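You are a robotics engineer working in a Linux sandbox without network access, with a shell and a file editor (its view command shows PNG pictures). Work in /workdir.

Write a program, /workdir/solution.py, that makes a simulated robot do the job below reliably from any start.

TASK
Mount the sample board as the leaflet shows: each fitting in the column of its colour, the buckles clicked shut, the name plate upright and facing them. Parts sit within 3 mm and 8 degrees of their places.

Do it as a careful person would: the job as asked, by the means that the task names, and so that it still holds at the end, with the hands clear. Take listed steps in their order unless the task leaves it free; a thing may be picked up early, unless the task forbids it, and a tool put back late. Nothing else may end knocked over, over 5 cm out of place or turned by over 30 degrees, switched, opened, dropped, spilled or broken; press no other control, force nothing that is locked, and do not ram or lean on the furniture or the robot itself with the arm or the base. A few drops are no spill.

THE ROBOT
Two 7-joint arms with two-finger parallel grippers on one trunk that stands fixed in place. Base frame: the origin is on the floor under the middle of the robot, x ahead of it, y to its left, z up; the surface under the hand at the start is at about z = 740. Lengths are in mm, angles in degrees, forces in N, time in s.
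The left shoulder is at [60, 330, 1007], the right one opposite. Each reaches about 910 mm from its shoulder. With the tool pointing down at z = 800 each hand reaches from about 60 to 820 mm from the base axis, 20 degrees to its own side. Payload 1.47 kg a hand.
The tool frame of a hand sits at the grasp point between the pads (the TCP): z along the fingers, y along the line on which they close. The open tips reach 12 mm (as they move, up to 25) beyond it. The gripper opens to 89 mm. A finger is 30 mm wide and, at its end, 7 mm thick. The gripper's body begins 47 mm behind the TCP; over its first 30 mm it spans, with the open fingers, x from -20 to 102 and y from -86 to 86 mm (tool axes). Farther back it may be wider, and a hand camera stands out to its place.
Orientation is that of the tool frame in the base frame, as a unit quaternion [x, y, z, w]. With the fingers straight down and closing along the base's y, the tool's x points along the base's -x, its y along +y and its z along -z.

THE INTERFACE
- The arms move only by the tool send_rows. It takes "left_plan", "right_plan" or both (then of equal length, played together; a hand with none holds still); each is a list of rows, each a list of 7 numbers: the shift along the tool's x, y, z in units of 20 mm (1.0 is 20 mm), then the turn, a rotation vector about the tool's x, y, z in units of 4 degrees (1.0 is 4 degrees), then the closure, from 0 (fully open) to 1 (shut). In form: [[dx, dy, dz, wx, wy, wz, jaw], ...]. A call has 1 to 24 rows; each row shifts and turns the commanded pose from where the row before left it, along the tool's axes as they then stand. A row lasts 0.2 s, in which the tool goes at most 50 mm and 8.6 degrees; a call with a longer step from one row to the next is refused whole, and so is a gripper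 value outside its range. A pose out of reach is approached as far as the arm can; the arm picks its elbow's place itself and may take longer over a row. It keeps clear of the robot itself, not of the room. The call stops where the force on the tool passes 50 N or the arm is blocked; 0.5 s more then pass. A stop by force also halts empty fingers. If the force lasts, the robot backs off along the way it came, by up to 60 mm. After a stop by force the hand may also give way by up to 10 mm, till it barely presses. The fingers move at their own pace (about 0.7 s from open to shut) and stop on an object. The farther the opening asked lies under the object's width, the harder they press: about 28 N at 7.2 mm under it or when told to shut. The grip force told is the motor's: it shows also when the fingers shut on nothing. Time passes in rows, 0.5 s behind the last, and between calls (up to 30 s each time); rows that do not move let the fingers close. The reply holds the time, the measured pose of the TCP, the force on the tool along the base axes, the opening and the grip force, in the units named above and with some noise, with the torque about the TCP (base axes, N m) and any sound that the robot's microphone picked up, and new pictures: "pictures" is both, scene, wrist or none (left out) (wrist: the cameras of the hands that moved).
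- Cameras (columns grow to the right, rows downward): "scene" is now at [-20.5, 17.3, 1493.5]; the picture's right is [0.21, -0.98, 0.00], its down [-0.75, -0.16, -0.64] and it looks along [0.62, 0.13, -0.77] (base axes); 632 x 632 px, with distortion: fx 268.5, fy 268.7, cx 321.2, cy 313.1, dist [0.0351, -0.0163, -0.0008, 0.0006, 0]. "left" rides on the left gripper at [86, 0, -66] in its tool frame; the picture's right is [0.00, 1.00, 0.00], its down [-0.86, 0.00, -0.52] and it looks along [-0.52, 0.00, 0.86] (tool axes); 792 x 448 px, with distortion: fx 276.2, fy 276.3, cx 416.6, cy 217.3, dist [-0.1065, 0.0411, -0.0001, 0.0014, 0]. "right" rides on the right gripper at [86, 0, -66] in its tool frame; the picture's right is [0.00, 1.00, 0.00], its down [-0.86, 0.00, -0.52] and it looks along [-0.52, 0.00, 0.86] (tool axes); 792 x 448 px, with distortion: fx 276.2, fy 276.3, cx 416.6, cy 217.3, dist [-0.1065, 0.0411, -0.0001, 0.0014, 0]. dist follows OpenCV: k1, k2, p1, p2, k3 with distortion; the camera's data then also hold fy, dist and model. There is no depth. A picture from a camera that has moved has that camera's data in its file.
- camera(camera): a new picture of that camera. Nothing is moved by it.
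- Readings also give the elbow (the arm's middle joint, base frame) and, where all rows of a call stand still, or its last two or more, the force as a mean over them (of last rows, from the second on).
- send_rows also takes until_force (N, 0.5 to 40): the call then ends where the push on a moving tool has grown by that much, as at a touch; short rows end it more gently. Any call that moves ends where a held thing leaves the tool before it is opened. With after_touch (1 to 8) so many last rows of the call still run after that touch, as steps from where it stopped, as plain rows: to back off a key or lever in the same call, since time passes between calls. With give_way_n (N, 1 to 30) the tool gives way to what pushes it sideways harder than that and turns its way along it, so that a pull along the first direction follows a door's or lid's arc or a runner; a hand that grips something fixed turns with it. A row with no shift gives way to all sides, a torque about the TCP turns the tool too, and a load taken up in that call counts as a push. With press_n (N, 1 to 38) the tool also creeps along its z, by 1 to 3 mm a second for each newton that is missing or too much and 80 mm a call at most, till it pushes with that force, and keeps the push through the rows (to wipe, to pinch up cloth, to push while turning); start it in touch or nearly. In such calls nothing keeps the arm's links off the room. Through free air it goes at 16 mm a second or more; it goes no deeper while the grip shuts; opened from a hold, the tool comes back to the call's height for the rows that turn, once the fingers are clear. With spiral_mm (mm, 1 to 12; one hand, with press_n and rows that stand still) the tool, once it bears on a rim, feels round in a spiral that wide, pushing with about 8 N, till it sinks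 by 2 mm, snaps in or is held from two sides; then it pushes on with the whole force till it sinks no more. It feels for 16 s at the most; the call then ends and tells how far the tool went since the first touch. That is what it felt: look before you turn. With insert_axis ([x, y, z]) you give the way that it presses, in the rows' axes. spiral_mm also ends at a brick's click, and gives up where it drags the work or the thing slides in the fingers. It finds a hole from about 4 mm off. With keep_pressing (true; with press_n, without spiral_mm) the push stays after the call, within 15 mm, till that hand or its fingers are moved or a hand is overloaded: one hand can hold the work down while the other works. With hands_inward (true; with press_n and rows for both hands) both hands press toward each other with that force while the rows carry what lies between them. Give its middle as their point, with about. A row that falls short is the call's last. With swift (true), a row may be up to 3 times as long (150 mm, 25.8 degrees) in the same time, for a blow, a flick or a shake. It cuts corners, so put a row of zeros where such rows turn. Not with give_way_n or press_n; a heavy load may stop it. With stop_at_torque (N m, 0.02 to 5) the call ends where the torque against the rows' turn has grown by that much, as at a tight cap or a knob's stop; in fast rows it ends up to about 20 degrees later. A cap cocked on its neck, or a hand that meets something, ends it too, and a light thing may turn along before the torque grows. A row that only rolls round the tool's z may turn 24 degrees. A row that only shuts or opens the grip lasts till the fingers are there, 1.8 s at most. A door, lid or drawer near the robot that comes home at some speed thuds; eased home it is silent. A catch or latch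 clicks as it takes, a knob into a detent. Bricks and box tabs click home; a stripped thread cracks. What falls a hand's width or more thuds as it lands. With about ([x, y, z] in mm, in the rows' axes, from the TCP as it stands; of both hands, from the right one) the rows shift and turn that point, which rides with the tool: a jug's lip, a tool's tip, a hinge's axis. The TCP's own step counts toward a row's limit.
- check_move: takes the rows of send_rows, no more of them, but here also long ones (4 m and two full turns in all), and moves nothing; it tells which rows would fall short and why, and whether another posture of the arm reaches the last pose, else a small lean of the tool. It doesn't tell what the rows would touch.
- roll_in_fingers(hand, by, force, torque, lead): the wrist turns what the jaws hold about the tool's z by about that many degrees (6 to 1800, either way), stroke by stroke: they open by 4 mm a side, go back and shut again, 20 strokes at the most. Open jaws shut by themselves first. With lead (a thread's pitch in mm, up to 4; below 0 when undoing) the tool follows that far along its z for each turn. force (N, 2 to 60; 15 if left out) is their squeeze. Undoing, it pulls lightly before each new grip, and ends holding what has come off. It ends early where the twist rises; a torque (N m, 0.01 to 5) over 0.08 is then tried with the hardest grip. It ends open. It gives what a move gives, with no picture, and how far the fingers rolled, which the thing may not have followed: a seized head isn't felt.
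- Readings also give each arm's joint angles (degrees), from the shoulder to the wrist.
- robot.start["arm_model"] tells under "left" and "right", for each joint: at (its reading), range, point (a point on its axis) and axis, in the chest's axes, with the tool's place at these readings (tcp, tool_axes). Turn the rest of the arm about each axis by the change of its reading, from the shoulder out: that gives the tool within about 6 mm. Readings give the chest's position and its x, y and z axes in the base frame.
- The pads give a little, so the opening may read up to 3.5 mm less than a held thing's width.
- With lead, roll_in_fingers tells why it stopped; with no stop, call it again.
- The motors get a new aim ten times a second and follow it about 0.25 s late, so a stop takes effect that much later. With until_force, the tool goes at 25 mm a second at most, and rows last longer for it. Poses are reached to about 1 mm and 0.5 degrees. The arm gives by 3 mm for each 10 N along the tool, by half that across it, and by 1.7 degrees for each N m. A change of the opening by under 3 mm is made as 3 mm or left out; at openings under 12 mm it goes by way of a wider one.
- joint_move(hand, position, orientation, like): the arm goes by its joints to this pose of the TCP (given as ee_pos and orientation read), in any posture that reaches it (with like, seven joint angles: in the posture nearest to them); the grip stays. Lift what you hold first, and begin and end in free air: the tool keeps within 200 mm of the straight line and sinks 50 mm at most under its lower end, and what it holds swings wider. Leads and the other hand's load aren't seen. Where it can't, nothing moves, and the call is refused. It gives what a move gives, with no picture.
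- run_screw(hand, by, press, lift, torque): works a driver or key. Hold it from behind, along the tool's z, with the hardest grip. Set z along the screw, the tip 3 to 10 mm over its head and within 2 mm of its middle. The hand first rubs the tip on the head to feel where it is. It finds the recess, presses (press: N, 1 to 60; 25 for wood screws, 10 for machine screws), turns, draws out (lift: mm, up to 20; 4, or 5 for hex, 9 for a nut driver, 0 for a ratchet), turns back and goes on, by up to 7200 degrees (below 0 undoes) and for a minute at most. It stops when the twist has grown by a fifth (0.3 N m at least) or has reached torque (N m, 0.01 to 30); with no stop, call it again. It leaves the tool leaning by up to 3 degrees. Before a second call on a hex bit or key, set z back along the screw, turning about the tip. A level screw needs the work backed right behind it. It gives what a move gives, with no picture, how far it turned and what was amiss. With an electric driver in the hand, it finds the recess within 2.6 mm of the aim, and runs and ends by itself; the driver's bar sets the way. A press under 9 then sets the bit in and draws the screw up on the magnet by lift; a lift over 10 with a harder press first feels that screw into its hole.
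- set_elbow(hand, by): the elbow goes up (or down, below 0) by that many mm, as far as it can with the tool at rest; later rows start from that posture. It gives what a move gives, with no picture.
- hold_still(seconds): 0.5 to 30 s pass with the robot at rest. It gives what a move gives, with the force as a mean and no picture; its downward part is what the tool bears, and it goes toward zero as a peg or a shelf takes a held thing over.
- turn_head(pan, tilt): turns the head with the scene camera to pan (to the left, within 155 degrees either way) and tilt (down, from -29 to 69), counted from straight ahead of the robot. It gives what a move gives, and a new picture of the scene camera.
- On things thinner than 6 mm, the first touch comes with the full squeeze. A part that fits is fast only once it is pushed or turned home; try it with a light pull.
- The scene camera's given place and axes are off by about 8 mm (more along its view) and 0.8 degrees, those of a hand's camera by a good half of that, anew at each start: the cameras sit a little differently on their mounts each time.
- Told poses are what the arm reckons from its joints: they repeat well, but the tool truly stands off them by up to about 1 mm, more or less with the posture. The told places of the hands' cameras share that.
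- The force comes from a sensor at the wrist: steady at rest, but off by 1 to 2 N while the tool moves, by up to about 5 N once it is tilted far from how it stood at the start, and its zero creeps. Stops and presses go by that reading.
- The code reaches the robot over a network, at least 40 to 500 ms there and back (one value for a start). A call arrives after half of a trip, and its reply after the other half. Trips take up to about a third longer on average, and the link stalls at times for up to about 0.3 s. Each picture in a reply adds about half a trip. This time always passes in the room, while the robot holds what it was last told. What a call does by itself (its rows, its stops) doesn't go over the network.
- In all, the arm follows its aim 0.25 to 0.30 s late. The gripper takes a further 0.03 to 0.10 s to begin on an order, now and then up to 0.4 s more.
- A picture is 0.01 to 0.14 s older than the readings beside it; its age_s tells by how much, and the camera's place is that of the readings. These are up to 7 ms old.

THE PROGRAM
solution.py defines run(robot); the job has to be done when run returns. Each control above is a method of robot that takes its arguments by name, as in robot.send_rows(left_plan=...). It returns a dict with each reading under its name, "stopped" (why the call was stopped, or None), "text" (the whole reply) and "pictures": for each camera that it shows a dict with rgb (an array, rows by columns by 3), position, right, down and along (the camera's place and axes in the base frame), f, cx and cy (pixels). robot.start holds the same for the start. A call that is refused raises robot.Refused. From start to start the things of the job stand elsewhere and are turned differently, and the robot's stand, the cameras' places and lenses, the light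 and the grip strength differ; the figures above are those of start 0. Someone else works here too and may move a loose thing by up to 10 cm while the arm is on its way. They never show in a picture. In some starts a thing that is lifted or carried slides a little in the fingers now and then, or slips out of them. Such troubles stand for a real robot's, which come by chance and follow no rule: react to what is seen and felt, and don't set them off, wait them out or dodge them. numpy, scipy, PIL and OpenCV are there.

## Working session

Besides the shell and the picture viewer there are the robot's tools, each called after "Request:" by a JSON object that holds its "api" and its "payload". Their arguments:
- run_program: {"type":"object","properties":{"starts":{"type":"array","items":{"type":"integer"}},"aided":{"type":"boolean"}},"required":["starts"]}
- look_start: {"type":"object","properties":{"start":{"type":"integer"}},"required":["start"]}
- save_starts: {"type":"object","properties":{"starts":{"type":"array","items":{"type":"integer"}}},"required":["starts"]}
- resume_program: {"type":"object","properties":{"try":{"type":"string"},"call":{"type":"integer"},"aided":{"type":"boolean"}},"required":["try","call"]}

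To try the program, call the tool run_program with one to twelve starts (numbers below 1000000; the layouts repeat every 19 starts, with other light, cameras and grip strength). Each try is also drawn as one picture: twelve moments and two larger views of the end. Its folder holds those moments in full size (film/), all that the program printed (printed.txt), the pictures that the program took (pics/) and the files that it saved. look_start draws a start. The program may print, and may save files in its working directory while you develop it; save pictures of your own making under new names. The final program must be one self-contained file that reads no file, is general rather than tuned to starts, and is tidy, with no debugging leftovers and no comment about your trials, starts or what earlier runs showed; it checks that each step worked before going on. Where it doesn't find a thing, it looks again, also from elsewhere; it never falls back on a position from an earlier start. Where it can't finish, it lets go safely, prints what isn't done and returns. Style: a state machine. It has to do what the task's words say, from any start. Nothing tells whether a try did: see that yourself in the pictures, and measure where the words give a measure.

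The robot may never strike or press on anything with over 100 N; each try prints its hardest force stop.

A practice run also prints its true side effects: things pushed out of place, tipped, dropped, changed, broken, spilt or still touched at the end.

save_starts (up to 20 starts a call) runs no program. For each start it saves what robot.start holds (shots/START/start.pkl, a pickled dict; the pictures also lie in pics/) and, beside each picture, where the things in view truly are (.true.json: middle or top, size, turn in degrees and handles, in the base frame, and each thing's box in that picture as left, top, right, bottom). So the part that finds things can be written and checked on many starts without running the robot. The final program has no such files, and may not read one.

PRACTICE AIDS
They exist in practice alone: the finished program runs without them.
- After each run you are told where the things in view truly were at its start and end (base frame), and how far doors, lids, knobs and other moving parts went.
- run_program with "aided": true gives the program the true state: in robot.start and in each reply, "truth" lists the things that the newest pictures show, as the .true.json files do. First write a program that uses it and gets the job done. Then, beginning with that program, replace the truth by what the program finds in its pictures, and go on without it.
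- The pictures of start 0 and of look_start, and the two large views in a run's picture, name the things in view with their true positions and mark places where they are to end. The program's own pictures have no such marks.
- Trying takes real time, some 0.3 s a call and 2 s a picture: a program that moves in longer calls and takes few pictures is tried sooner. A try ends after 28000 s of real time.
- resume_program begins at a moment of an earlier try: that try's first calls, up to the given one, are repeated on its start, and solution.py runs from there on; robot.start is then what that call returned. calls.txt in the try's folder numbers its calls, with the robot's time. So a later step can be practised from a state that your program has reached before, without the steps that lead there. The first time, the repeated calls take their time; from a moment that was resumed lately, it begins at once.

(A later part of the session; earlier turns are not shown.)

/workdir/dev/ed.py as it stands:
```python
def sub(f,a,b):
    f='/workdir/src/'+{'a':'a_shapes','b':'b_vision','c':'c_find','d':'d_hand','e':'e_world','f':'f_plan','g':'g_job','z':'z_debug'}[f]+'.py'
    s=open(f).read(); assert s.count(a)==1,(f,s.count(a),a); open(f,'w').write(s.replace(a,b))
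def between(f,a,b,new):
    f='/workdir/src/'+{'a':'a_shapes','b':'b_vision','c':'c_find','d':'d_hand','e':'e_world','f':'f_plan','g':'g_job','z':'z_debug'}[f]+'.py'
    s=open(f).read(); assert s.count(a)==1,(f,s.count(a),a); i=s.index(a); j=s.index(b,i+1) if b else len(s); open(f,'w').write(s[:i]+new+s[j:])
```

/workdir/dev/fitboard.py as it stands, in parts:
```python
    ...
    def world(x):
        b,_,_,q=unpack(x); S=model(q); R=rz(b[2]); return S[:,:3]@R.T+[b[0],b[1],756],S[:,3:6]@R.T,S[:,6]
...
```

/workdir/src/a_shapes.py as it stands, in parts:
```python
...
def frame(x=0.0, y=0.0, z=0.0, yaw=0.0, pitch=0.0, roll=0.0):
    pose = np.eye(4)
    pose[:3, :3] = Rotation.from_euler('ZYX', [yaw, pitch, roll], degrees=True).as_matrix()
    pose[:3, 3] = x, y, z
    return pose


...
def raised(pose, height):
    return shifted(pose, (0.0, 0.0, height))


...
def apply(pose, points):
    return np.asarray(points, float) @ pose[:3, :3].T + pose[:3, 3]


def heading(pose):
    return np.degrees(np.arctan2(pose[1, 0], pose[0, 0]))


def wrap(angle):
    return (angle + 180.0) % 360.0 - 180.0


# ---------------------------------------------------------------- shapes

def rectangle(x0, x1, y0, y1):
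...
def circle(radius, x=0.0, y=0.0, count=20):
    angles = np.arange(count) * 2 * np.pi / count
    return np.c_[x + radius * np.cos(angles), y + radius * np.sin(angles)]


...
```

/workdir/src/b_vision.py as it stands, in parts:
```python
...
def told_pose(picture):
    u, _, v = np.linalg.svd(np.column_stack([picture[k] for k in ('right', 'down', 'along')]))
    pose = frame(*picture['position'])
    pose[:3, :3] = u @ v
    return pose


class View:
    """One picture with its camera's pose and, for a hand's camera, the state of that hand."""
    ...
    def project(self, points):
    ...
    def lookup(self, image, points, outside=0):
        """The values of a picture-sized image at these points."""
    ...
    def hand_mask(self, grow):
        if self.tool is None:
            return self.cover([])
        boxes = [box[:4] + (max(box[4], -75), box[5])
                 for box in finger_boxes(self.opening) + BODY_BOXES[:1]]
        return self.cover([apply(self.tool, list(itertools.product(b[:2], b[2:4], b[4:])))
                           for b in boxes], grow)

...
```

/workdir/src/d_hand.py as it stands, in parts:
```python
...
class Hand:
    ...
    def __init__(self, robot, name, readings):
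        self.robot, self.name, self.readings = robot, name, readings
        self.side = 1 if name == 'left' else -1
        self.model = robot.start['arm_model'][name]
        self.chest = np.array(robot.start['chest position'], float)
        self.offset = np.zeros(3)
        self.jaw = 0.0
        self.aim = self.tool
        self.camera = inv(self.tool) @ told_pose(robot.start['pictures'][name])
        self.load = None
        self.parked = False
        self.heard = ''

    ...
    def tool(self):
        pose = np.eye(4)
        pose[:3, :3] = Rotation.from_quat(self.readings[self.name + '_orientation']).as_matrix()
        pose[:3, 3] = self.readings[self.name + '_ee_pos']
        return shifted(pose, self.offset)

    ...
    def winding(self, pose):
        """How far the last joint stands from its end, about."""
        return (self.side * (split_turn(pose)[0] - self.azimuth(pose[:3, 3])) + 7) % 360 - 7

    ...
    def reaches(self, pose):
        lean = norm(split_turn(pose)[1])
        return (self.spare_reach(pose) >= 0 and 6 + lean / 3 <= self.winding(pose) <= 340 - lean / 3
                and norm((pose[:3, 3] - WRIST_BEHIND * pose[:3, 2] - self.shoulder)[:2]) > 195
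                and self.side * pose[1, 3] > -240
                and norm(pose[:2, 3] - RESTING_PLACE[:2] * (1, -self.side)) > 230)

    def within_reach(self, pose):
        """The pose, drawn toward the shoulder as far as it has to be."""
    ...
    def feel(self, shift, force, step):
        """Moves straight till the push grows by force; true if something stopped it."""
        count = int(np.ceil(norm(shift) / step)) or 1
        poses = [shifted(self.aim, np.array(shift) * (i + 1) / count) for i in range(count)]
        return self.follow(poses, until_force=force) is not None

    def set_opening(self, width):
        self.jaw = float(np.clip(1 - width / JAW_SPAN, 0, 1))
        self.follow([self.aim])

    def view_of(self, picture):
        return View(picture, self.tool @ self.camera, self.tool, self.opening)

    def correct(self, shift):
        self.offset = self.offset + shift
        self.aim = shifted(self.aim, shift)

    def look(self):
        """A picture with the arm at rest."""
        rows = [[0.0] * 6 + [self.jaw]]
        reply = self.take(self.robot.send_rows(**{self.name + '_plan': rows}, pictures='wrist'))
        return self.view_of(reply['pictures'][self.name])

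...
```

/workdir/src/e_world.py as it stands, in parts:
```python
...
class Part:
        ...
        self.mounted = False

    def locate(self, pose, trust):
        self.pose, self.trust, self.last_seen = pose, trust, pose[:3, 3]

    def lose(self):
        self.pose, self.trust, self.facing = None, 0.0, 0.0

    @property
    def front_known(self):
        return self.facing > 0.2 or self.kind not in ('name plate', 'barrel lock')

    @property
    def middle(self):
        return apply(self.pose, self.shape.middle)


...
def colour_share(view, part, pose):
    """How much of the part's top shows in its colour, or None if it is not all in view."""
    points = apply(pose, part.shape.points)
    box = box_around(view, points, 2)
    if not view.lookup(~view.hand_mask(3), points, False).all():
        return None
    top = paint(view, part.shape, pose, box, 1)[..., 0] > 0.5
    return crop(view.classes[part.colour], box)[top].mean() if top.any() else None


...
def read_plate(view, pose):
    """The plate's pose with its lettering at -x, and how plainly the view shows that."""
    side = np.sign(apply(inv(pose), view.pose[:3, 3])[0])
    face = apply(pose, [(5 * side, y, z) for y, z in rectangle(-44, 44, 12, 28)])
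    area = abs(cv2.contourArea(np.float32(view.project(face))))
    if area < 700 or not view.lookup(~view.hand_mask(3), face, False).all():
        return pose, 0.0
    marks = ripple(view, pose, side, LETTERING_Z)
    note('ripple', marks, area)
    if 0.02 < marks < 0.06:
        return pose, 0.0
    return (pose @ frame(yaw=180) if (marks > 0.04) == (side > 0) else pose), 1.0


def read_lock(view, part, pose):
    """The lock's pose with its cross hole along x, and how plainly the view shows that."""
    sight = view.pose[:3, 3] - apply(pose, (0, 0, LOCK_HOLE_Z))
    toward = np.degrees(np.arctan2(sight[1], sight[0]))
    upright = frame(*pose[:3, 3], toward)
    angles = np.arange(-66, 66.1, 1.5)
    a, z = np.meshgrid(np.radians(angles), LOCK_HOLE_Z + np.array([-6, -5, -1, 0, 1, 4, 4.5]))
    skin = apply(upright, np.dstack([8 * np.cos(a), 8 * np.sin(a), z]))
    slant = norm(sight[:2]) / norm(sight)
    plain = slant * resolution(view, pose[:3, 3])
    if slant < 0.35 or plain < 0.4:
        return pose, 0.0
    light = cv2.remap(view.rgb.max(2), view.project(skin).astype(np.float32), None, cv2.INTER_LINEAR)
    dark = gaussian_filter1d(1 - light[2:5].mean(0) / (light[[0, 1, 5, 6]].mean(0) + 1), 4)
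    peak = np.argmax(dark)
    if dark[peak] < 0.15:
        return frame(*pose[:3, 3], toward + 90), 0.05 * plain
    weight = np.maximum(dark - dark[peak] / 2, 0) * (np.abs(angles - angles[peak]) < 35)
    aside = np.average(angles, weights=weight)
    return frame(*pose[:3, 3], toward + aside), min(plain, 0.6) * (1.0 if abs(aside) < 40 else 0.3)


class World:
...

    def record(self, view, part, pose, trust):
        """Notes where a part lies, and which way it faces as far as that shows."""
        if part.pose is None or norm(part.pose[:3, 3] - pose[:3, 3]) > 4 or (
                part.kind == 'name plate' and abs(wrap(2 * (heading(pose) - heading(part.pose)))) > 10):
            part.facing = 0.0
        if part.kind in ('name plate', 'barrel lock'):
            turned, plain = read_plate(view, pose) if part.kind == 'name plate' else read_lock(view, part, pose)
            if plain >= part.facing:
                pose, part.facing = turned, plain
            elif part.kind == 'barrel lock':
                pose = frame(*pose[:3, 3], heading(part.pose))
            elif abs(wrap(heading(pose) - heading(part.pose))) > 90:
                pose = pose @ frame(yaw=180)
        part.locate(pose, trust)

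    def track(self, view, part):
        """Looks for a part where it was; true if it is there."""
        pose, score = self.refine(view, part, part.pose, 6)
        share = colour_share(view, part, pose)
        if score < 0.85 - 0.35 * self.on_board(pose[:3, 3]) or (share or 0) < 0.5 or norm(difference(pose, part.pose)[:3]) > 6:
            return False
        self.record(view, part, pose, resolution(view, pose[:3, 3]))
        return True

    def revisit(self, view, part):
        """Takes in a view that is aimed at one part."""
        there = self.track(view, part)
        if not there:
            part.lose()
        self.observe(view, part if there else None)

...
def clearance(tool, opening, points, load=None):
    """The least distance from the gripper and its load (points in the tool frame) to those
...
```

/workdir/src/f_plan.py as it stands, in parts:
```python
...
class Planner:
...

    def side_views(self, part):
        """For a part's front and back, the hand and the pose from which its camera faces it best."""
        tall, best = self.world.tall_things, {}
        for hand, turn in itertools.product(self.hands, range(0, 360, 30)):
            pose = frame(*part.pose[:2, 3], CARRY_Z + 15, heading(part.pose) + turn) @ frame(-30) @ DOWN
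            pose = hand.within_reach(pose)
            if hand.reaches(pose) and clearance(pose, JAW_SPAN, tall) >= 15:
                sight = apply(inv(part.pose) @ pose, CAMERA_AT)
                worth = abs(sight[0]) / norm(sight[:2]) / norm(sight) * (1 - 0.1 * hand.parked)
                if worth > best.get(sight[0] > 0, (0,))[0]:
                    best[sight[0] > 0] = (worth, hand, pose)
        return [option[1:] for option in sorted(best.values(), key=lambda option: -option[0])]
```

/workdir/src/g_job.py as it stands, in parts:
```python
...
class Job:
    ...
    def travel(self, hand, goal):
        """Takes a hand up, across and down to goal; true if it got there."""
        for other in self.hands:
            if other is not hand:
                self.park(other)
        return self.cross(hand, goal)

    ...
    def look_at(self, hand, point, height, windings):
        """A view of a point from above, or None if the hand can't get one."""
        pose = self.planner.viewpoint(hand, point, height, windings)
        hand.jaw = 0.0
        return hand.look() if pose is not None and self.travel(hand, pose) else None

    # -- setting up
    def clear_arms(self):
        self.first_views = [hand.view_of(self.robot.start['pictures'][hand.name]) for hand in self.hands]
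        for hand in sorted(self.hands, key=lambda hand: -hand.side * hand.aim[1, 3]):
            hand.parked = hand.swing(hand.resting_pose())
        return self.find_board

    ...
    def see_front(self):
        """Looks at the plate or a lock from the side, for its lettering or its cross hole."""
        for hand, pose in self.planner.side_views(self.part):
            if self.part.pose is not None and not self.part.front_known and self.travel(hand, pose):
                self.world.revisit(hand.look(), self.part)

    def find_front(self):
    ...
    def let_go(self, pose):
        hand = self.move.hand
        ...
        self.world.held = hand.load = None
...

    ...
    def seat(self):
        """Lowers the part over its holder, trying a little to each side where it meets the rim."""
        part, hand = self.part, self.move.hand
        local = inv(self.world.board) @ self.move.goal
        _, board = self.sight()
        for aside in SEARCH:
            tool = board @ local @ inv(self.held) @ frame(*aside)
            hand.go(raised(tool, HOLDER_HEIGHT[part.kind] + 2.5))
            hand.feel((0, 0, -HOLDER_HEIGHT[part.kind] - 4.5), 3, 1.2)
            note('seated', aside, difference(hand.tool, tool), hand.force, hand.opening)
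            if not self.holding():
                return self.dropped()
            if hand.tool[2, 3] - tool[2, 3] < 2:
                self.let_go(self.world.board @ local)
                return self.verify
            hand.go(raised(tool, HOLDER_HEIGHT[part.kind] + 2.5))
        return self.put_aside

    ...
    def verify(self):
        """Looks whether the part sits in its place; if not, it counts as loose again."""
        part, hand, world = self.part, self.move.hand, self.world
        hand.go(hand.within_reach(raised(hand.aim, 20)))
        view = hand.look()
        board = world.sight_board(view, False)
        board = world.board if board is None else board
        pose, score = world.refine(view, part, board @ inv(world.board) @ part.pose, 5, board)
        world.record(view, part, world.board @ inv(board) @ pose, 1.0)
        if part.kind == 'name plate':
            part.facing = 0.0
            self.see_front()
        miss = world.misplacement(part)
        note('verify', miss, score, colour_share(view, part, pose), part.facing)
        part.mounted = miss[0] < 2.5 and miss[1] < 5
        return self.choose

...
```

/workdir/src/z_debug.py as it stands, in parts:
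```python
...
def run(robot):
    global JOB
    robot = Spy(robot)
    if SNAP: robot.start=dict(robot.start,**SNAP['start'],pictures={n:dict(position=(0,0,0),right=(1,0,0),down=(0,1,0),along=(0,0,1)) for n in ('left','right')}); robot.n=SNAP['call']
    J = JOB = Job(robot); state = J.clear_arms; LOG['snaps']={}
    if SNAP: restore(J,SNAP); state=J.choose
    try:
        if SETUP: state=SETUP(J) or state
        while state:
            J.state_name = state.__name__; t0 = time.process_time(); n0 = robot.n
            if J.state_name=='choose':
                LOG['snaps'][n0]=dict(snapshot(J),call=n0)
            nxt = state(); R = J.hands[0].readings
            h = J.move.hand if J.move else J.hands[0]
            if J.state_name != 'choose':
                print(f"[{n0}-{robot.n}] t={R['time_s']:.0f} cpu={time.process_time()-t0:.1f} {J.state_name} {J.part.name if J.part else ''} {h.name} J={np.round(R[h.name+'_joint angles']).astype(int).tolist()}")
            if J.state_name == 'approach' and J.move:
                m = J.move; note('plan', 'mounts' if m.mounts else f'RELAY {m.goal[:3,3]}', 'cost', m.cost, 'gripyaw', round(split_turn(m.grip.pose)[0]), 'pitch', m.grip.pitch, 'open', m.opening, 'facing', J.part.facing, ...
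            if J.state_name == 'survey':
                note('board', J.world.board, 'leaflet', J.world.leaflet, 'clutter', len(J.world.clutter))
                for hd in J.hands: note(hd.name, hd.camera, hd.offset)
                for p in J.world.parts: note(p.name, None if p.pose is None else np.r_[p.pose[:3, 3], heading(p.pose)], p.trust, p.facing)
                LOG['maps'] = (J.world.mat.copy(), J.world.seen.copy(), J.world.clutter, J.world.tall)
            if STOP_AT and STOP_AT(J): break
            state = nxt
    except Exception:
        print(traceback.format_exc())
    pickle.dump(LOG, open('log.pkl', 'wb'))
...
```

Request:
{"api": "run_program", "payload": {"starts": [100,101,102,103,104,105,106,107,108,109,110,111], "aided": true}}

```text
start 100: the program ran to its end; ended at 2 s after 1 calls; force stops 0; side effects: none; picture: runs/014_start100/film.png
truly, at the start (base frame, mm): orange buckle housing middle [499.0, 286.0, 746.0], turned -74.0 degrees; orange strap slider middle [713.0, 331.0, 744.0], turned -107.0 degrees; orange strap ring middle [468.0, 147.0, 744.0], turned 91.0 degrees; orange barrel lock middle [568.0, -382.0, 755.0], turned 63.0 degrees; orange cord end middle [302.0, -314.0, 749.0], turned -136.0 degrees; purple buckle housing middle [564.0, -278.0, 746.0], turned -68.0 degrees; purple strap slider middle [336.0, 260.0, 744.0], turned -174.0 degrees; purple strap ring middle [313.0, 212.0, 744.0], turned 8.0 degrees; purple barrel lock middle [353.0, -394.0, 755.0], turned -9.0 degrees; purple cord end middle [488.0, -375.0, 749.0], turned -8.0 degrees; white buckle housing middle [387.0, 327.0, 746.0], turned -99.0 degrees; white strap slider middle [517.0, -517.0, 744.0], turned -142.0 degrees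; white strap ring middle [527.0, 223.0, 744.0], turned 155.0 degrees; white barrel lock middle [476.0, -331.0, 755.0], turned -123.0 degrees; white cord end middle [407.0, 259.0, 749.0], turned 32.0 degrees; name plate middle [645.0, -423.0, 756.0], turned 120.0 degrees
truly, at the end (base frame, mm): orange buckle housing middle [499.0, 286.0, 746.0], turned -74.0 degrees; orange strap slider middle [713.0, 331.0, 744.0], turned -107.0 degrees; orange strap ring middle [468.0, 147.0, 744.0], turned 91.0 degrees; orange barrel lock middle [568.0, -382.0, 755.0], turned 63.0 degrees; orange cord end middle [302.0, -314.0, 749.0], turned -136.0 degrees; purple buckle housing middle [564.0, -278.0, 746.0], turned -68.0 degrees; purple strap slider middle [336.0, 260.0, 744.0], turned -174.0 degrees; purple strap ring middle [313.0, 212.0, 744.0], turned 8.0 degrees; purple barrel lock middle [353.0, -394.0, 755.0], turned -9.0 degrees; purple cord end middle [488.0, -375.0, 749.0], turned -8.0 degrees; white buckle housing middle [387.0, 327.0, 746.0], turned -99.0 degrees; white strap slider middle [517.0, -517.0, 744.0], turned -142.0 degrees; white strap ring middle [527.0, 223.0, 744.0], turned 155.0 degrees; white barrel lock middle [476.0, -331.0, 755.0], turned -123.0 degrees; white cord end middle [407.0, 259.0, 749.0], turned 32.0 degrees; name plate middle [645.0, -423.0, 756.0], turned 120.0 degrees
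GRIP 19.7 22.6 0.0

start 101: the program ran to its end; ended at 3 s after 1 calls; force stops 0; side effects: none; picture: runs/014_start101/film.png
truly, at the start (base frame, mm): orange buckle housing middle [502.0, 479.0, 746.0], turned -87.0 degrees; orange strap slider middle [503.0, 307.0, 744.0], turned 22.0 degrees; orange strap ring middle [288.0, 600.0, 744.0], turned -122.0 degrees; orange barrel lock middle [288.0, -68.0, 755.0], turned -169.0 degrees; orange cord end middle [626.0, 24.0, 749.0], turned 55.0 degrees; purple buckle housing middle [487.0, -74.0, 746.0], turned -94.0 degrees; purple strap slider middle [655.0, 422.0, 744.0], turned -158.0 degrees; purple strap ring middle [416.0, 579.0, 744.0], turned -155.0 degrees; purple barrel lock middle [522.0, -142.0, 755.0], turned 97.0 degrees; purple cord end middle [255.0, 18.0, 749.0], turned -52.0 degrees; white buckle housing middle [312.0, 414.0, 746.0], turned -140.0 degrees; white strap slider middle [302.0, -250.0, 744.0], turned 107.0 degrees; white strap ring middle [492.0, 371.0, 744.0], turned -124.0 degrees; white barrel lock middle [362.0, -245.0, 755.0], turned -25.0 degrees; white cord end middle [450.0, 434.0, 749.0], turned 92.0 degrees; name plate middle [445.0, -170.0, 756.0], turned 80.0 degrees
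truly, at the end (base frame, mm): orange buckle housing middle [502.0, 479.0, 746.0], turned -87.0 degrees; orange strap slider middle [503.0, 307.0, 744.0], turned 22.0 degrees; orange strap ring middle [288.0, 600.0, 744.0], turned -122.0 degrees; orange barrel lock middle [288.0, -68.0, 755.0], turned -169.0 degrees; orange cord end middle [626.0, 24.0, 749.0], turned 55.0 degrees; purple buckle housing middle [487.0, -74.0, 746.0], turned -94.0 degrees; purple strap slider middle [655.0, 422.0, 744.0], turned -158.0 degrees; purple strap ring middle [416.0, 579.0, 744.0], turned -155.0 degrees; purple barrel lock middle [522.0, -142.0, 755.0], turned 97.0 degrees; purple cord end middle [255.0, 18.0, 749.0], turned -52.0 degrees; white buckle housing middle [312.0, 414.0, 746.0], turned -140.0 degrees; white strap slider middle [302.0, -250.0, 744.0], turned 107.0 degrees; white strap ring middle [492.0, 371.0, 744.0], turned -124.0 degrees; white barrel lock middle [362.0, -245.0, 755.0], turned -25.0 degrees; white cord end middle [450.0, 434.0, 749.0], turned 92.0 degrees; name plate middle [445.0, -170.0, 756.0], turned 80.0 degrees
GRIP 22.6 22.5 0.0

start 102: the program ran to its end; ended at 3 s after 1 calls; force stops 0; side effects: none; picture: runs/014_start102/film.png
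truly, at the start (base frame, mm): orange buckle housing middle [549.0, 459.0, 746.0], turned -76.0 degrees; orange strap slider middle [592.0, 383.0, 744.0], turned -84.0 degrees; orange strap ring middle [641.0, 388.0, 744.0], turned -15.0 degrees; orange barrel lock middle [349.0, -9.0, 755.0], turned 34.0 degrees; orange cord end middle [668.0, -152.0, 749.0], turned 139.0 degrees; purple buckle housing middle [605.0, -123.0, 746.0], turned -65.0 degrees; purple strap slider middle [692.0, 317.0, 744.0], turned -81.0 degrees; purple strap ring middle [617.0, 321.0, 744.0], turned 30.0 degrees; purple barrel lock middle [363.0, -364.0, 755.0], turned 32.0 degrees; purple cord end middle [460.0, -79.0, 749.0], turned -156.0 degrees; white buckle housing middle [414.0, 434.0, 746.0], turned -79.0 degrees; white strap slider middle [391.0, -284.0, 744.0], turned -85.0 degrees; white strap ring middle [620.0, 528.0, 744.0], turned 172.0 degrees; white barrel lock middle [604.0, -331.0, 755.0], turned -149.0 degrees; white cord end middle [452.0, 516.0, 749.0], turned -98.0 degrees; name plate middle [558.0, -191.0, 756.0], turned 19.0 degrees
truly, at the end (base frame, mm): orange buckle housing middle [549.0, 459.0, 746.0], turned -76.0 degrees; orange strap slider middle [592.0, 383.0, 744.0], turned -84.0 degrees; orange strap ring middle [641.0, 388.0, 744.0], turned -15.0 degrees; orange barrel lock middle [349.0, -9.0, 755.0], turned 34.0 degrees; orange cord end middle [668.0, -152.0, 749.0], turned 139.0 degrees; purple buckle housing middle [605.0, -123.0, 746.0], turned -65.0 degrees; purple strap slider middle [692.0, 317.0, 744.0], turned -81.0 degrees; purple strap ring middle [617.0, 321.0, 744.0], turned 30.0 degrees; purple barrel lock middle [363.0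, -364.0, 755.0], turned 32.0 degrees; purple cord end middle [460.0, -79.0, 749.0], turned -156.0 degrees; white buckle housing middle [414.0, 434.0, 746.0], turned -79.0 degrees; white strap slider middle [391.0, -284.0, 744.0], turned -85.0 degrees; white strap ring middle [620.0, 528.0, 744.0], turned 172.0 degrees; white barrel lock middle [604.0, -331.0, 755.0], turned -149.0 degrees; white cord end middle [452.0, 516.0, 749.0], turned -98.0 degrees; name plate middle [558.0, -191.0, 756.0], turned 19.0 degrees
GRIP 22.5 22.3 0.0

start 103: the program ran to its end; ended at 3 s after 1 calls; force stops 0; side effects: none; picture: runs/014_start103/film.png
truly, at the start (base frame, mm): orange buckle housing middle [284.0, 395.0, 746.0], turned -100.0 degrees; orange strap slider middle [551.0, 508.0, 744.0], turned 176.0 degrees; orange strap ring middle [460.0, 282.0, 744.0], turned -21.0 degrees; orange barrel lock middle [644.0, -85.0, 755.0], turned 8.0 degrees; orange cord end middle [275.0, 33.0, 749.0], turned 156.0 degrees; purple buckle housing middle [462.0, -182.0, 746.0], turned -87.0 degrees; purple strap slider middle [268.0, 259.0, 744.0], turned 84.0 degrees; purple strap ring middle [465.0, 385.0, 744.0], turned -13.0 degrees; purple barrel lock middle [259.0, -50.0, 755.0], turned 98.0 degrees; purple cord end middle [272.0, -198.0, 749.0], turned 131.0 degrees; white buckle housing middle [286.0, 463.0, 746.0], turned -111.0 degrees; white strap slider middle [325.0, -341.0, 744.0], turned 108.0 degrees; white strap ring middle [599.0, 315.0, 744.0], turned 89.0 degrees; white barrel lock middle [276.0, -361.0, 755.0], turned -15.0 degrees; white cord end middle [353.0, 412.0, 749.0], turned -147.0 degrees; name plate middle [580.0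, -185.0, 756.0], turned -64.0 degrees
truly, at the end (base frame, mm): orange buckle housing middle [284.0, 395.0, 746.0], turned -100.0 degrees; orange strap slider middle [551.0, 508.0, 744.0], turned 176.0 degrees; orange strap ring middle [460.0, 282.0, 744.0], turned -21.0 degrees; orange barrel lock middle [644.0, -85.0, 755.0], turned 8.0 degrees; orange cord end middle [275.0, 33.0, 749.0], turned 156.0 degrees; purple buckle housing middle [462.0, -182.0, 746.0], turned -87.0 degrees; purple strap slider middle [268.0, 259.0, 744.0], turned 84.0 degrees; purple strap ring middle [465.0, 385.0, 744.0], turned -13.0 degrees; purple barrel lock middle [259.0, -50.0, 755.0], turned 98.0 degrees; purple cord end middle [272.0, -198.0, 749.0], turned 131.0 degrees; white buckle housing middle [286.0, 463.0, 746.0], turned -111.0 degrees; white strap slider middle [325.0, -341.0, 744.0], turned 108.0 degrees; white strap ring middle [599.0, 315.0, 744.0], turned 89.0 degrees; white barrel lock middle [276.0, -361.0, 755.0], turned -15.0 degrees; white cord end middle [353.0, 412.0, 749.0], turned -147.0 degrees; name plate middle [580.0, -185.0, 756.0], turned -64.0 degrees
GRIP 22.9 22.6 0.0

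start 104: the program ran to its end; ended at 3 s after 1 calls; force stops 0; side effects: none; picture: runs/014_start104/film.png
truly, at the start (base frame, mm): orange buckle housing middle [501.0, 436.0, 746.0], turned -81.0 degrees; orange strap slider middle [541.0, 374.0, 744.0], turned 80.0 degrees; orange strap ring middle [344.0, 527.0, 744.0], turned -101.0 degrees; orange barrel lock middle [366.0, -376.0, 755.0], turned -84.0 degrees; orange cord end middle [371.0, -226.0, 749.0], turned -28.0 degrees; purple buckle housing middle [548.0, -230.0, 746.0], turned -129.0 degrees; purple strap slider middle [473.0, 376.0, 744.0], turned -3.0 degrees; purple strap ring middle [527.0, 249.0, 744.0], turned 116.0 degrees; purple barrel lock middle [603.0, -344.0, 755.0], turned -127.0 degrees; purple cord end middle [351.0, -177.0, 749.0], turned 177.0 degrees; white buckle housing middle [372.0, 371.0, 746.0], turned -124.0 degrees; white strap slider middle [425.0, -478.0, 744.0], turned -45.0 degrees; white strap ring middle [534.0, 306.0, 744.0], turned 176.0 degrees; white barrel lock middle [502.0, -360.0, 755.0], turned -89.0 degrees; white cord end middle [305.0, 290.0, 749.0], turned 114.0 degrees; name plate middle [443.0, -176.0, 756.0], turned 165.0 degrees
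truly, at the end (base frame, mm): orange buckle housing middle [501.0, 436.0, 746.0], turned -81.0 degrees; orange strap slider middle [541.0, 374.0, 744.0], turned 80.0 degrees; orange strap ring middle [344.0, 527.0, 744.0], turned -101.0 degrees; orange barrel lock middle [366.0, -376.0, 755.0], turned -84.0 degrees; orange cord end middle [371.0, -226.0, 749.0], turned -28.0 degrees; purple buckle housing middle [548.0, -230.0, 746.0], turned -129.0 degrees; purple strap slider middle [473.0, 376.0, 744.0], turned -3.0 degrees; purple strap ring middle [527.0, 249.0, 744.0], turned 116.0 degrees; purple barrel lock middle [603.0, -344.0, 755.0], turned -127.0 degrees; purple cord end middle [351.0, -177.0, 749.0], turned 177.0 degrees; white buckle housing middle [372.0, 371.0, 746.0], turned -124.0 degrees; white strap slider middle [425.0, -478.0, 744.0], turned -45.0 degrees; white strap ring middle [534.0, 306.0, 744.0], turned 176.0 degrees; white barrel lock middle [502.0, -360.0, 755.0], turned -89.0 degrees; white cord end middle [305.0, 290.0, 749.0], turned 114.0 degrees; name plate middle [443.0, -176.0, 756.0], turned 165.0 degrees
GRIP 20.9 22.1 0.0

start 105: the program ran to its end; ended at 3 s after 1 calls; force stops 0; side effects: none; picture: runs/014_start105/film.png
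truly, at the start (base frame, mm): orange buckle housing middle [580.0, 312.0, 746.0], turned -134.0 degrees; orange strap slider middle [566.0, 239.0, 744.0], turned -53.0 degrees; orange strap ring middle [719.0, 512.0, 744.0], turned 49.0 degrees; orange barrel lock middle [349.0, 56.0, 755.0], turned -125.0 degrees; orange cord end middle [721.0, -25.0, 749.0], turned -102.0 degrees; purple buckle housing middle [524.0, -226.0, 746.0], turned -113.0 degrees; purple strap slider middle [691.0, 369.0, 744.0], turned 37.0 degrees; purple strap ring middle [704.0, 268.0, 744.0], turned -48.0 degrees; purple barrel lock middle [622.0, -254.0, 755.0], turned -86.0 degrees; purple cord end middle [349.0, -65.0, 749.0], turned -8.0 degrees; white buckle housing middle [419.0, 338.0, 746.0], turned -99.0 degrees; white strap slider middle [380.0, -314.0, 744.0], turned -91.0 degrees; white strap ring middle [587.0, 418.0, 744.0], turned -3.0 degrees; white barrel lock middle [499.0, -436.0, 755.0], turned 143.0 degrees; white cord end middle [728.0, 213.0, 749.0], turned 100.0 degrees; name plate middle [816.0, -277.0, 756.0], turned 22.0 degrees
truly, at the end (base frame, mm): orange buckle housing middle [580.0, 312.0, 746.0], turned -134.0 degrees; orange strap slider middle [566.0, 239.0, 744.0], turned -53.0 degrees; orange strap ring middle [719.0, 512.0, 744.0], turned 49.0 degrees; orange barrel lock middle [349.0, 56.0, 755.0], turned -125.0 degrees; orange cord end middle [721.0, -25.0, 749.0], turned -102.0 degrees; purple buckle housing middle [524.0, -226.0, 746.0], turned -113.0 degrees; purple strap slider middle [691.0, 369.0, 744.0], turned 37.0 degrees; purple strap ring middle [704.0, 268.0, 744.0], turned -48.0 degrees; purple barrel lock middle [622.0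, -254.0, 755.0], turned -86.0 degrees; purple cord end middle [349.0, -65.0, 749.0], turned -8.0 degrees; white buckle housing middle [419.0, 338.0, 746.0], turned -99.0 degrees; white strap slider middle [380.0, -314.0, 744.0], turned -91.0 degrees; white strap ring middle [587.0, 418.0, 744.0], turned -3.0 degrees; white barrel lock middle [499.0, -436.0, 755.0], turned 143.0 degrees; white cord end middle [728.0, 213.0, 749.0], turned 100.0 degrees; name plate middle [816.0, -277.0, 756.0], turned 22.0 degrees
GRIP 23.0 19.7 0.0

start 106: the program ran to its end; ended at 3 s after 1 calls; force stops 0; side effects: none; picture: runs/014_start106/film.png
truly, at the start (base frame, mm): orange buckle housing middle [591.0, 455.0, 746.0], turned -127.0 degrees; orange strap slider middle [532.0, 350.0, 744.0], turned -3.0 degrees; orange strap ring middle [515.0, 432.0, 744.0], turned 73.0 degrees; orange barrel lock middle [355.0, -232.0, 755.0], turned 159.0 degrees; orange cord end middle [304.0, 55.0, 749.0], turned 160.0 degrees; purple buckle housing middle [484.0, -83.0, 746.0], turned -63.0 degrees; purple strap slider middle [310.0, 153.0, 744.0], turned -154.0 degrees; purple strap ring middle [352.0, 549.0, 744.0], turned 58.0 degrees; purple barrel lock middle [638.0, -130.0, 755.0], turned -162.0 degrees; purple cord end middle [472.0, -192.0, 749.0], turned 70.0 degrees; white buckle housing middle [389.0, 431.0, 746.0], turned -92.0 degrees; white strap slider middle [394.0, -283.0, 744.0], turned 168.0 degrees; white strap ring middle [612.0, 338.0, 744.0], turned 88.0 degrees; white barrel lock middle [335.0, -294.0, 755.0], turned 89.0 degrees; white cord end middle [316.0, 482.0, 749.0], turned 33.0 degrees; name plate middle [619.0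, -218.0, 756.0], turned 103.0 degrees
truly, at the end (base frame, mm): orange buckle housing middle [591.0, 455.0, 746.0], turned -127.0 degrees; orange strap slider middle [532.0, 350.0, 744.0], turned -3.0 degrees; orange strap ring middle [515.0, 432.0, 744.0], turned 73.0 degrees; orange barrel lock middle [355.0, -232.0, 755.0], turned 159.0 degrees; orange cord end middle [304.0, 55.0, 749.0], turned 160.0 degrees; purple buckle housing middle [484.0, -83.0, 746.0], turned -63.0 degrees; purple strap slider middle [310.0, 153.0, 744.0], turned -154.0 degrees; purple strap ring middle [352.0, 549.0, 744.0], turned 58.0 degrees; purple barrel lock middle [638.0, -130.0, 755.0], turned -162.0 degrees; purple cord end middle [472.0, -192.0, 749.0], turned 70.0 degrees; white buckle housing middle [389.0, 431.0, 746.0], turned -92.0 degrees; white strap slider middle [394.0, -283.0, 744.0], turned 168.0 degrees; white strap ring middle [612.0, 338.0, 744.0], turned 88.0 degrees; white barrel lock middle [335.0, -294.0, 755.0], turned 89.0 degrees; white cord end middle [316.0, 482.0, 749.0], turned 33.0 degrees; name plate middle [619.0, -218.0, 756.0], turned 103.0 degrees
GRIP 22.1 22.8 0.0

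start 107: the program ran to its end; ended at 3 s after 1 calls; force stops 0; side effects: none; picture: runs/014_start107/film.png
truly, at the start (base frame, mm): orange buckle housing middle [522.0, 378.0, 746.0], turned -85.0 degrees; orange strap slider middle [511.0, 547.0, 744.0], turned -168.0 degrees; orange strap ring middle [505.0, 440.0, 744.0], turned 31.0 degrees; orange barrel lock middle [618.0, -80.0, 755.0], turned -25.0 degrees; orange cord end middle [350.0, -150.0, 749.0], turned -96.0 degrees; purple buckle housing middle [460.0, -137.0, 746.0], turned -110.0 degrees; purple strap slider middle [338.0, 551.0, 744.0], turned 173.0 degrees; purple strap ring middle [479.0, 281.0, 744.0], turned -60.0 degrees; purple barrel lock middle [487.0, -277.0, 755.0], turned -24.0 degrees; purple cord end middle [613.0, -284.0, 749.0], turned 65.0 degrees; white buckle housing middle [301.0, 398.0, 746.0], turned -104.0 degrees; white strap slider middle [533.0, -420.0, 744.0], turned -126.0 degrees; white strap ring middle [632.0, 469.0, 744.0], turned -139.0 degrees; white barrel lock middle [295.0, -238.0, 755.0], turned -56.0 degrees; white cord end middle [408.0, 333.0, 749.0], turned 132.0 degrees; name plate middle [586.0, -180.0, 756.0], turned -70.0 degrees
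truly, at the end (base frame, mm): orange buckle housing middle [522.0, 378.0, 746.0], turned -85.0 degrees; orange strap slider middle [511.0, 547.0, 744.0], turned -168.0 degrees; orange strap ring middle [505.0, 440.0, 744.0], turned 31.0 degrees; orange barrel lock middle [618.0, -80.0, 755.0], turned -25.0 degrees; orange cord end middle [350.0, -150.0, 749.0], turned -96.0 degrees; purple buckle housing middle [460.0, -137.0, 746.0], turned -110.0 degrees; purple strap slider middle [338.0, 551.0, 744.0], turned 173.0 degrees; purple strap ring middle [479.0, 281.0, 744.0], turned -60.0 degrees; purple barrel lock middle [487.0, -277.0, 755.0], turned -24.0 degrees; purple cord end middle [613.0, -284.0, 749.0], turned 65.0 degrees; white buckle housing middle [301.0, 398.0, 746.0], turned -104.0 degrees; white strap slider middle [533.0, -420.0, 744.0], turned -126.0 degrees; white strap ring middle [632.0, 469.0, 744.0], turned -139.0 degrees; white barrel lock middle [295.0, -238.0, 755.0], turned -56.0 degrees; white cord end middle [408.0, 333.0, 749.0], turned 132.0 degrees; name plate middle [586.0, -180.0, 756.0], turned -70.0 degrees
GRIP 20.6 22.9 0.0

start 108: the program ran to its end; ended at 3 s after 1 calls; force stops 0; side effects: none; picture: runs/014_start108/film.png
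truly, at the start (base frame, mm): orange buckle housing middle [613.0, 249.0, 746.0], turned -116.0 degrees; orange strap slider middle [577.0, 335.0, 744.0], turned 52.0 degrees; orange strap ring middle [629.0, 322.0, 744.0], turned -110.0 degrees; orange barrel lock middle [636.0, -379.0, 755.0], turned 175.0 degrees; orange cord end middle [726.0, -356.0, 749.0], turned -129.0 degrees; purple buckle housing middle [712.0, -282.0, 746.0], turned -104.0 degrees; purple strap slider middle [787.0, 168.0, 744.0], turned 138.0 degrees; purple strap ring middle [749.0, 350.0, 744.0], turned -21.0 degrees; purple barrel lock middle [677.0, -433.0, 755.0], turned 126.0 degrees; purple cord end middle [576.0, -494.0, 749.0], turned -115.0 degrees; white buckle housing middle [465.0, 245.0, 746.0], turned -119.0 degrees; white strap slider middle [476.0, -545.0, 744.0], turned -74.0 degrees; white strap ring middle [687.0, 145.0, 744.0], turned 100.0 degrees; white barrel lock middle [638.0, -278.0, 755.0], turned -9.0 degrees; white cord end middle [550.0, 235.0, 749.0], turned 1.0 degrees; name plate middle [723.0, -593.0, 756.0], turned -93.0 degrees
truly, at the end (base frame, mm): orange buckle housing middle [613.0, 249.0, 746.0], turned -116.0 degrees; orange strap slider middle [577.0, 335.0, 744.0], turned 52.0 degrees; orange strap ring middle [629.0, 322.0, 744.0], turned -110.0 degrees; orange barrel lock middle [636.0, -379.0, 755.0], turned 175.0 degrees; orange cord end middle [726.0, -356.0, 749.0], turned -129.0 degrees; purple buckle housing middle [712.0, -282.0, 746.0], turned -104.0 degrees; purple strap slider middle [787.0, 168.0, 744.0], turned 138.0 degrees; purple strap ring middle [749.0, 350.0, 744.0], turned -21.0 degrees; purple barrel lock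 middle [677.0, -433.0, 755.0], turned 126.0 degrees; purple cord end middle [576.0, -494.0, 749.0], turned -115.0 degrees; white buckle housing middle [465.0, 245.0, 746.0], turned -119.0 degrees; white strap slider middle [476.0, -545.0, 744.0], turned -74.0 degrees; white strap ring middle [687.0, 145.0, 744.0], turned 100.0 degrees; white barrel lock middle [638.0, -278.0, 755.0], turned -9.0 degrees; white cord end middle [550.0, 235.0, 749.0], turned 1.0 degrees; name plate middle [723.0, -593.0, 756.0], turned -93.0 degrees
GRIP 22.0 19.4 0.0

start 109: the program ran to its end; ended at 3 s after 1 calls; force stops 0; side effects: none; picture: runs/014_start109/film.png
truly, at the start (base frame, mm): orange buckle housing middle [457.0, 487.0, 746.0], turned -110.0 degrees; orange strap slider middle [564.0, 288.0, 744.0], turned -90.0 degrees; orange strap ring middle [644.0, 357.0, 744.0], turned 148.0 degrees; orange barrel lock middle [392.0, -352.0, 755.0], turned -103.0 degrees; orange cord end middle [350.0, -107.0, 749.0], turned 26.0 degrees; purple buckle housing middle [427.0, -138.0, 746.0], turned -101.0 degrees; purple strap slider middle [313.0, 150.0, 744.0], turned -173.0 degrees; purple strap ring middle [431.0, 424.0, 744.0], turned -44.0 degrees; purple barrel lock middle [522.0, -372.0, 755.0], turned -122.0 degrees; purple cord end middle [296.0, -117.0, 749.0], turned -12.0 degrees; white buckle housing middle [342.0, 433.0, 746.0], turned -104.0 degrees; white strap slider middle [470.0, -414.0, 744.0], turned -7.0 degrees; white strap ring middle [629.0, 260.0, 744.0], turned 1.0 degrees; white barrel lock middle [432.0, -233.0, 755.0], turned -161.0 degrees; white cord end middle [323.0, 284.0, 749.0], turned 95.0 degrees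; name plate middle [657.0, -68.0, 756.0], turned -85.0 degrees
truly, at the end (base frame, mm): orange buckle housing middle [457.0, 487.0, 746.0], turned -110.0 degrees; orange strap slider middle [564.0, 288.0, 744.0], turned -90.0 degrees; orange strap ring middle [644.0, 357.0, 744.0], turned 148.0 degrees; orange barrel lock middle [392.0, -352.0, 755.0], turned -103.0 degrees; orange cord end middle [350.0, -107.0, 749.0], turned 26.0 degrees; purple buckle housing middle [427.0, -138.0, 746.0], turned -101.0 degrees; purple strap slider middle [313.0, 150.0, 744.0], turned -173.0 degrees; purple strap ring middle [431.0, 424.0, 744.0], turned -44.0 degrees; purple barrel lock middle [522.0, -372.0, 755.0], turned -122.0 degrees; purple cord end middle [296.0, -117.0, 749.0], turned -12.0 degrees; white buckle housing middle [342.0, 433.0, 746.0], turned -104.0 degrees; white strap slider middle [470.0, -414.0, 744.0], turned -7.0 degrees; white strap ring middle [629.0, 260.0, 744.0], turned 1.0 degrees; white barrel lock middle [432.0, -233.0, 755.0], turned -161.0 degrees; white cord end middle [323.0, 284.0, 749.0], turned 95.0 degrees; name plate middle [657.0, -68.0, 756.0], turned -85.0 degrees
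GRIP 20.3 20.0 0.0

start 110: the program ran to its end; ended at 3 s after 1 calls; force stops 0; side effects: none; picture: runs/014_start110/film.png
truly, at the start (base frame, mm): orange buckle housing middle [531.0, 335.0, 746.0], turned -114.0 degrees; orange strap slider middle [622.0, 298.0, 744.0], turned -85.0 degrees; orange strap ring middle [605.0, 168.0, 744.0], turned 47.0 degrees; orange barrel lock middle [439.0, -315.0, 755.0], turned -165.0 degrees; orange cord end middle [423.0, -225.0, 749.0], turned -85.0 degrees; purple buckle housing middle [724.0, -226.0, 746.0], turned -90.0 degrees; purple strap slider middle [671.0, 223.0, 744.0], turned 118.0 degrees; purple strap ring middle [680.0, 292.0, 744.0], turned 127.0 degrees; purple barrel lock middle [493.0, -495.0, 755.0], turned 170.0 degrees; purple cord end middle [616.0, -254.0, 749.0], turned -163.0 degrees; white buckle housing middle [452.0, 250.0, 746.0], turned -93.0 degrees; white strap slider middle [507.0, -314.0, 744.0], turned -54.0 degrees; white strap ring middle [814.0, 416.0, 744.0], turned -160.0 degrees; white barrel lock middle [636.0, -497.0, 755.0], turned -113.0 degrees; white cord end middle [769.0, 130.0, 749.0], turned -127.0 degrees; name plate middle [832.0, -318.0, 756.0], turned -174.0 degrees
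truly, at the end (base frame, mm): orange buckle housing middle [531.0, 335.0, 746.0], turned -114.0 degrees; orange strap slider middle [622.0, 298.0, 744.0], turned -85.0 degrees; orange strap ring middle [605.0, 168.0, 744.0], turned 47.0 degrees; orange barrel lock middle [439.0, -315.0, 755.0], turned -165.0 degrees; orange cord end middle [423.0, -225.0, 749.0], turned -85.0 degrees; purple buckle housing middle [724.0, -226.0, 746.0], turned -90.0 degrees; purple strap slider middle [671.0, 223.0, 744.0], turned 118.0 degrees; purple strap ring middle [680.0, 292.0, 744.0], turned 127.0 degrees; purple barrel lock middle [493.0, -495.0, 755.0], turned 170.0 degrees; purple cord end middle [616.0, -254.0, 749.0], turned -163.0 degrees; white buckle housing middle [452.0, 250.0, 746.0], turned -93.0 degrees; white strap slider middle [507.0, -314.0, 744.0], turned -54.0 degrees; white strap ring middle [814.0, 416.0, 744.0], turned -160.0 degrees; white barrel lock middle [636.0, -497.0, 755.0], turned -113.0 degrees; white cord end middle [769.0, 130.0, 749.0], turned -127.0 degrees; name plate middle [832.0, -318.0, 756.0], turned -174.0 degrees
GRIP 19.9 20.5 0.0

start 111: the program ran to its end; ended at 3 s after 1 calls; force stops 0; side effects: none; picture: runs/014_start111/film.png
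truly, at the start (base frame, mm): orange buckle housing middle [422.0, 330.0, 746.0], turned -72.0 degrees; orange strap slider middle [424.0, 391.0, 744.0], turned -63.0 degrees; orange strap ring middle [268.0, 219.0, 744.0], turned 115.0 degrees; orange barrel lock middle [543.0, -261.0, 755.0], turned 47.0 degrees; orange cord end middle [454.0, -288.0, 749.0], turned 64.0 degrees; purple buckle housing middle [491.0, -195.0, 746.0], turned -79.0 degrees; purple strap slider middle [472.0, 240.0, 744.0], turned -144.0 degrees; purple strap ring middle [581.0, 235.0, 744.0], turned -53.0 degrees; purple barrel lock middle [272.0, -114.0, 755.0], turned 146.0 degrees; purple cord end middle [578.0, -170.0, 749.0], turned -103.0 degrees; white buckle housing middle [338.0, 370.0, 746.0], turned -111.0 degrees; white strap slider middle [375.0, -362.0, 744.0], turned -33.0 degrees; white strap ring middle [532.0, 335.0, 744.0], turned -64.0 degrees; white barrel lock middle [506.0, -420.0, 755.0], turned 13.0 degrees; white cord end middle [427.0, 498.0, 749.0], turned 54.0 degrees; name plate middle [332.0, -472.0, 756.0], turned -1.0 degrees
truly, at the end (base frame, mm): orange buckle housing middle [422.0, 330.0, 746.0], turned -72.0 degrees; orange strap slider middle [424.0, 391.0, 744.0], turned -63.0 degrees; orange strap ring middle [268.0, 219.0, 744.0], turned 115.0 degrees; orange barrel lock middle [543.0, -261.0, 755.0], turned 47.0 degrees; orange cord end middle [454.0, -288.0, 749.0], turned 64.0 degrees; purple buckle housing middle [491.0, -195.0, 746.0], turned -79.0 degrees; purple strap slider middle [472.0, 240.0, 744.0], turned -144.0 degrees; purple strap ring middle [581.0, 235.0, 744.0], turned -53.0 degrees; purple barrel lock middle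 [272.0, -114.0, 755.0], turned 146.0 degrees; purple cord end middle [578.0, -170.0, 749.0], turned -103.0 degrees; white buckle housing middle [338.0, 370.0, 746.0], turned -111.0 degrees; white strap slider middle [375.0, -362.0, 744.0], turned -33.0 degrees; white strap ring middle [532.0, 335.0, 744.0], turned -64.0 degrees; white barrel lock middle [506.0, -420.0, 755.0], turned 13.0 degrees; white cord end middle [427.0, 498.0, 749.0], turned 54.0 degrees; name plate middle [332.0, -472.0, 756.0], turned -1.0 degrees
GRIP 22.5 22.3 0.0
```

```bash
cd /workdir && cp -r src /tmp/src_bak1 && cat > /tmp/e.py <<'E'
exec(open('/workdir/dev/ed.py').read())
# hand: lens, sees
sub('d',"""        self.camera = inv(self.tool) @ told_pose(robot.start['pictures'][name])
""","""        self.first_picture = robot.start['pictures'][name]
        self.camera = inv(self.tool) @ told_pose(self.first_picture)
""")
sub('d',"""    def correct(self, shift):""","""    def would_see(self, tool, points):
        \"\"\"Whether the points would be well in view from this pose, with open jaws.\"\"\"
        view = View(self.first_picture, tool @ self.camera, tool)
        return view.shows(points, 8) and np.all(np.abs(view.project(points)[:, 0] - view.centre[0]) < 260)

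    def correct(self, shift):""")
sub('b',"""    @property
    def classes(self):""","""    def shows(self, points, margin=3):
        \"\"\"Whether all the points are in the picture and clear of the hand.\"\"\"
        free = ~self.hand_mask(margin)
        free[:margin], free[-margin:] = False, False
        return self.lookup(free, points, False).all()

    @property
    def classes(self):""")
sub('e',"""    if not view.lookup(~view.hand_mask(3), points, False).all():
        return None
    top""","""    if not view.shows(points):
        return None
    top""")
sub('e',"""    if area < 700 or not view.lookup(~view.hand_mask(3), face, False).all():""","""    if area < 700 or not view.shows(face):""")
between('e',"""    def record(self, view, part, pose, trust):""","""    def track(self""",'''    def record(self, view, part, pose, trust):
        """Notes where a part lies, and which way it faces as far as that shows."""
        before = pose if part.pose is None else part.pose
        turned = abs(wrap(2 * (heading(pose) - heading(before)))) > 10 and part.kind == 'name plate'
        if turned or part.pose is None or norm(before[:3, 3] - pose[:3, 3]) > 4:
            part.facing = 0.0
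        if part.kind == 'name plate':
            read, plain = read_plate(view, pose)
            pose = read if plain else turned_like(pose, before)
            part.facing = max(part.facing, plain)
        elif part.kind == 'barrel lock':
            read, plain = read_lock(view, pose)
            pose = turned_like(read, before) if plain >= part.facing else frame(*pose[:3, 3], heading(before))
            part.facing = max(part.facing, plain)
        part.locate(pose, trust)

''')
sub('e',"def read_lock(view, part, pose):","def read_lock(view, pose):")
sub('a',"""# ---------------------------------------------------------------- shapes
""",'''def turned_like(pose, other):
    """The pose or its half turn, whichever heads more like the other."""
    return pose if abs(wrap(heading(pose) - heading(other))) <= 90 else pose @ frame(yaw=180)


# ---------------------------------------------------------------- shapes
''')
sub('a',"""    return (angle + 180.0) % 360.0 - 180.0


def turned_like""","""    return (angle + 180.0) % 360.0 - 180.0


def turned_like""")
sub('e',"""        there = self.track(view, part)
        if not there:
            part.lose()
""","""        if not view.shows(apply(part.pose, part.shape.points)):
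            return
        there = self.track(view, part)
        if not there:
            part.lose()
""")
between('f',"""    def side_views(self, part):""",None,'''    def outlooks(self, points):
        """Every hand, tool pose and camera's place from which some points show at close range."""
        tall, (x, y, _) = self.world.tall_things, points.mean(0)
        for hand, yaw in itertools.product(self.hands, range(0, 360, 20)):
            for back in (30, 65):
                pose = hand.within_reach(frame(x, y, CARRY_Z + 15, yaw) @ frame(-back) @ DOWN)
                if hand.reaches(pose) and clearance(pose, JAW_SPAN, tall) >= 15 and hand.would_see(pose, points):
                    yield hand, pose, apply(pose, CAMERA_AT)
                    break

    def side_views(self, part):
        """For a part's front and back, the hand and the pose from which its camera faces it best."""
        best = {}
        for hand, pose, eye in self.outlooks(apply(part.pose, part.shape.points)):
            sight = apply(inv(part.pose), eye)
            worth = abs(sight[0]) / norm(sight[:2]) / norm(sight) * (1 - 0.1 * hand.parked)
            if worth > best.get(sight[0] > 0, (0,))[0]:
                best[sight[0] > 0] = (worth, hand, pose)
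        return [option[1:] for option in sorted(best.values(), key=lambda option: -option[0])]

    def views_around(self, point):
        """Up to three (hand, tool pose) that show a point from different sides."""
        options, chosen = list(self.outlooks(point + np.c_[circle(18, count=4), np.zeros(4)])), []

        def worth(option):
            hand, _, eye = option
            apart = min([norm(eye - other) for _, _, other in chosen], default=0)
            return apart - 1.5 * norm(eye - point) - 80 * hand.parked

        while options and len(chosen) < 3:
            chosen.append(max(options, key=worth))
            options = [option for option in options if norm(option[2] - chosen[-1][2]) > 40]
        return sorted([option[:2] for option in chosen], key=lambda way: (way[0].side, way[0].winding(way[1])))
''')
sub('g',"self.first_views = [hand.view_of(self.robot.start['pictures'][hand.name]) for hand in self.hands]","self.first_views = [hand.view_of(hand.first_picture) for hand in self.hands]")
sub('g',"""        hand.jaw = 0.0
        return hand.look() if pose is not None and self.travel(hand, pose) else None
""","""        return None if pose is None else self.look_from(hand, pose)

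    def look_from(self, hand, pose):
        if hand.jaw > 0:
            hand.go(hand.within_reach(raised(hand.aim, max(0, CARRY_Z - 30 - hand.aim[2, 3]))))
            hand.set_opening(JAW_SPAN)
        return hand.look() if self.travel(hand, pose) else None
""")
sub('g',"""            if self.part.pose is not None and not self.part.front_known and self.travel(hand, pose):
                self.world.revisit(hand.look(), self.part)
""","""            view = None if self.part.pose is None or self.part.front_known else self.look_from(hand, pose)
            if view is not None:
                self.world.revisit(view, self.part)
""")
sub('g',"""        if part.kind == 'name plate':
            part.facing = 0.0
            self.see_front()
""","""        if part.kind == 'name plate':
            for hand, pose in self.planner.side_views(part)[:1]:
                view = self.look_from(hand, pose)
                if view is not None:
                    world.record(view, part, part.pose, 1.0)
""")
sub('g',"""            hand.go(raised(tool, HOLDER_HEIGHT[part.kind] + 2.5))
            hand.feel((0, 0, -HOLDER_HEIGHT[part.kind] - 4.5), 3, 1.2)
""","""            hand.go(raised(tool, rim + 3.5))
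            hand.feel((0, 0, -rim - 5.5), 3, 1.2)
""")
sub('g',"""        _, board = self.sight()
        for aside in SEARCH:""","""        rim = HOLDER_HEIGHT[part.kind]
        _, board = self.sight()
        for aside in SEARCH:""")
sub('g',"""            if hand.tool[2, 3] - tool[2, 3] < 2:
                self.let_go(self.world.board @ local)
                return self.verify
            hand.go(raised(tool, HOLDER_HEIGHT[part.kind] + 2.5))
""","""            if hand.tool[2, 3] - tool[2, 3] < min(rim - 2.2, 5):
                self.let_go(self.world.board @ local)
                return self.verify
            hand.go(raised(tool, rim + 3.5))
""")
sub('z',"pictures={n:dict(position=(0,0,0),right=(1,0,0),down=(0,1,0),along=(0,0,1)) for n in ('left','right')}","pictures={n:dict(position=(0,0,0),right=(1,0,0),down=(0,1,0),along=(0,0,1),rgb=np.zeros((448,792,3),'u1'),f=276.2,cx=416.6,cy=217.3,dist=[-0.1065,0.0411,0,0,0]) for n in ('left','right')}")
E
python /tmp/e.py && grep -n "choose\|snaps" runs/013_start6/printed.txt | head -3; python - <<'E'
import pickle
L=pickle.load(open('/workdir/runs/013_start6/log.pkl','rb'))
for k,s in L['snaps'].items(): print(k,sum(p['mounted'] for p in s['parts']),end=' | ')
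E
```

```text
54 0 | 77 1 | 95 2 | 113 3 | 132 3 | 150 4 | 168 5 | 186 6 | 205 7 | 224 8 | 242 9 | 260 10 | 279 11 | 298 12 | 316 13 | 334 14 | 352 15 | 370 16 | 400 17 | 430 18 | 445 18 | 476 19 | 
```

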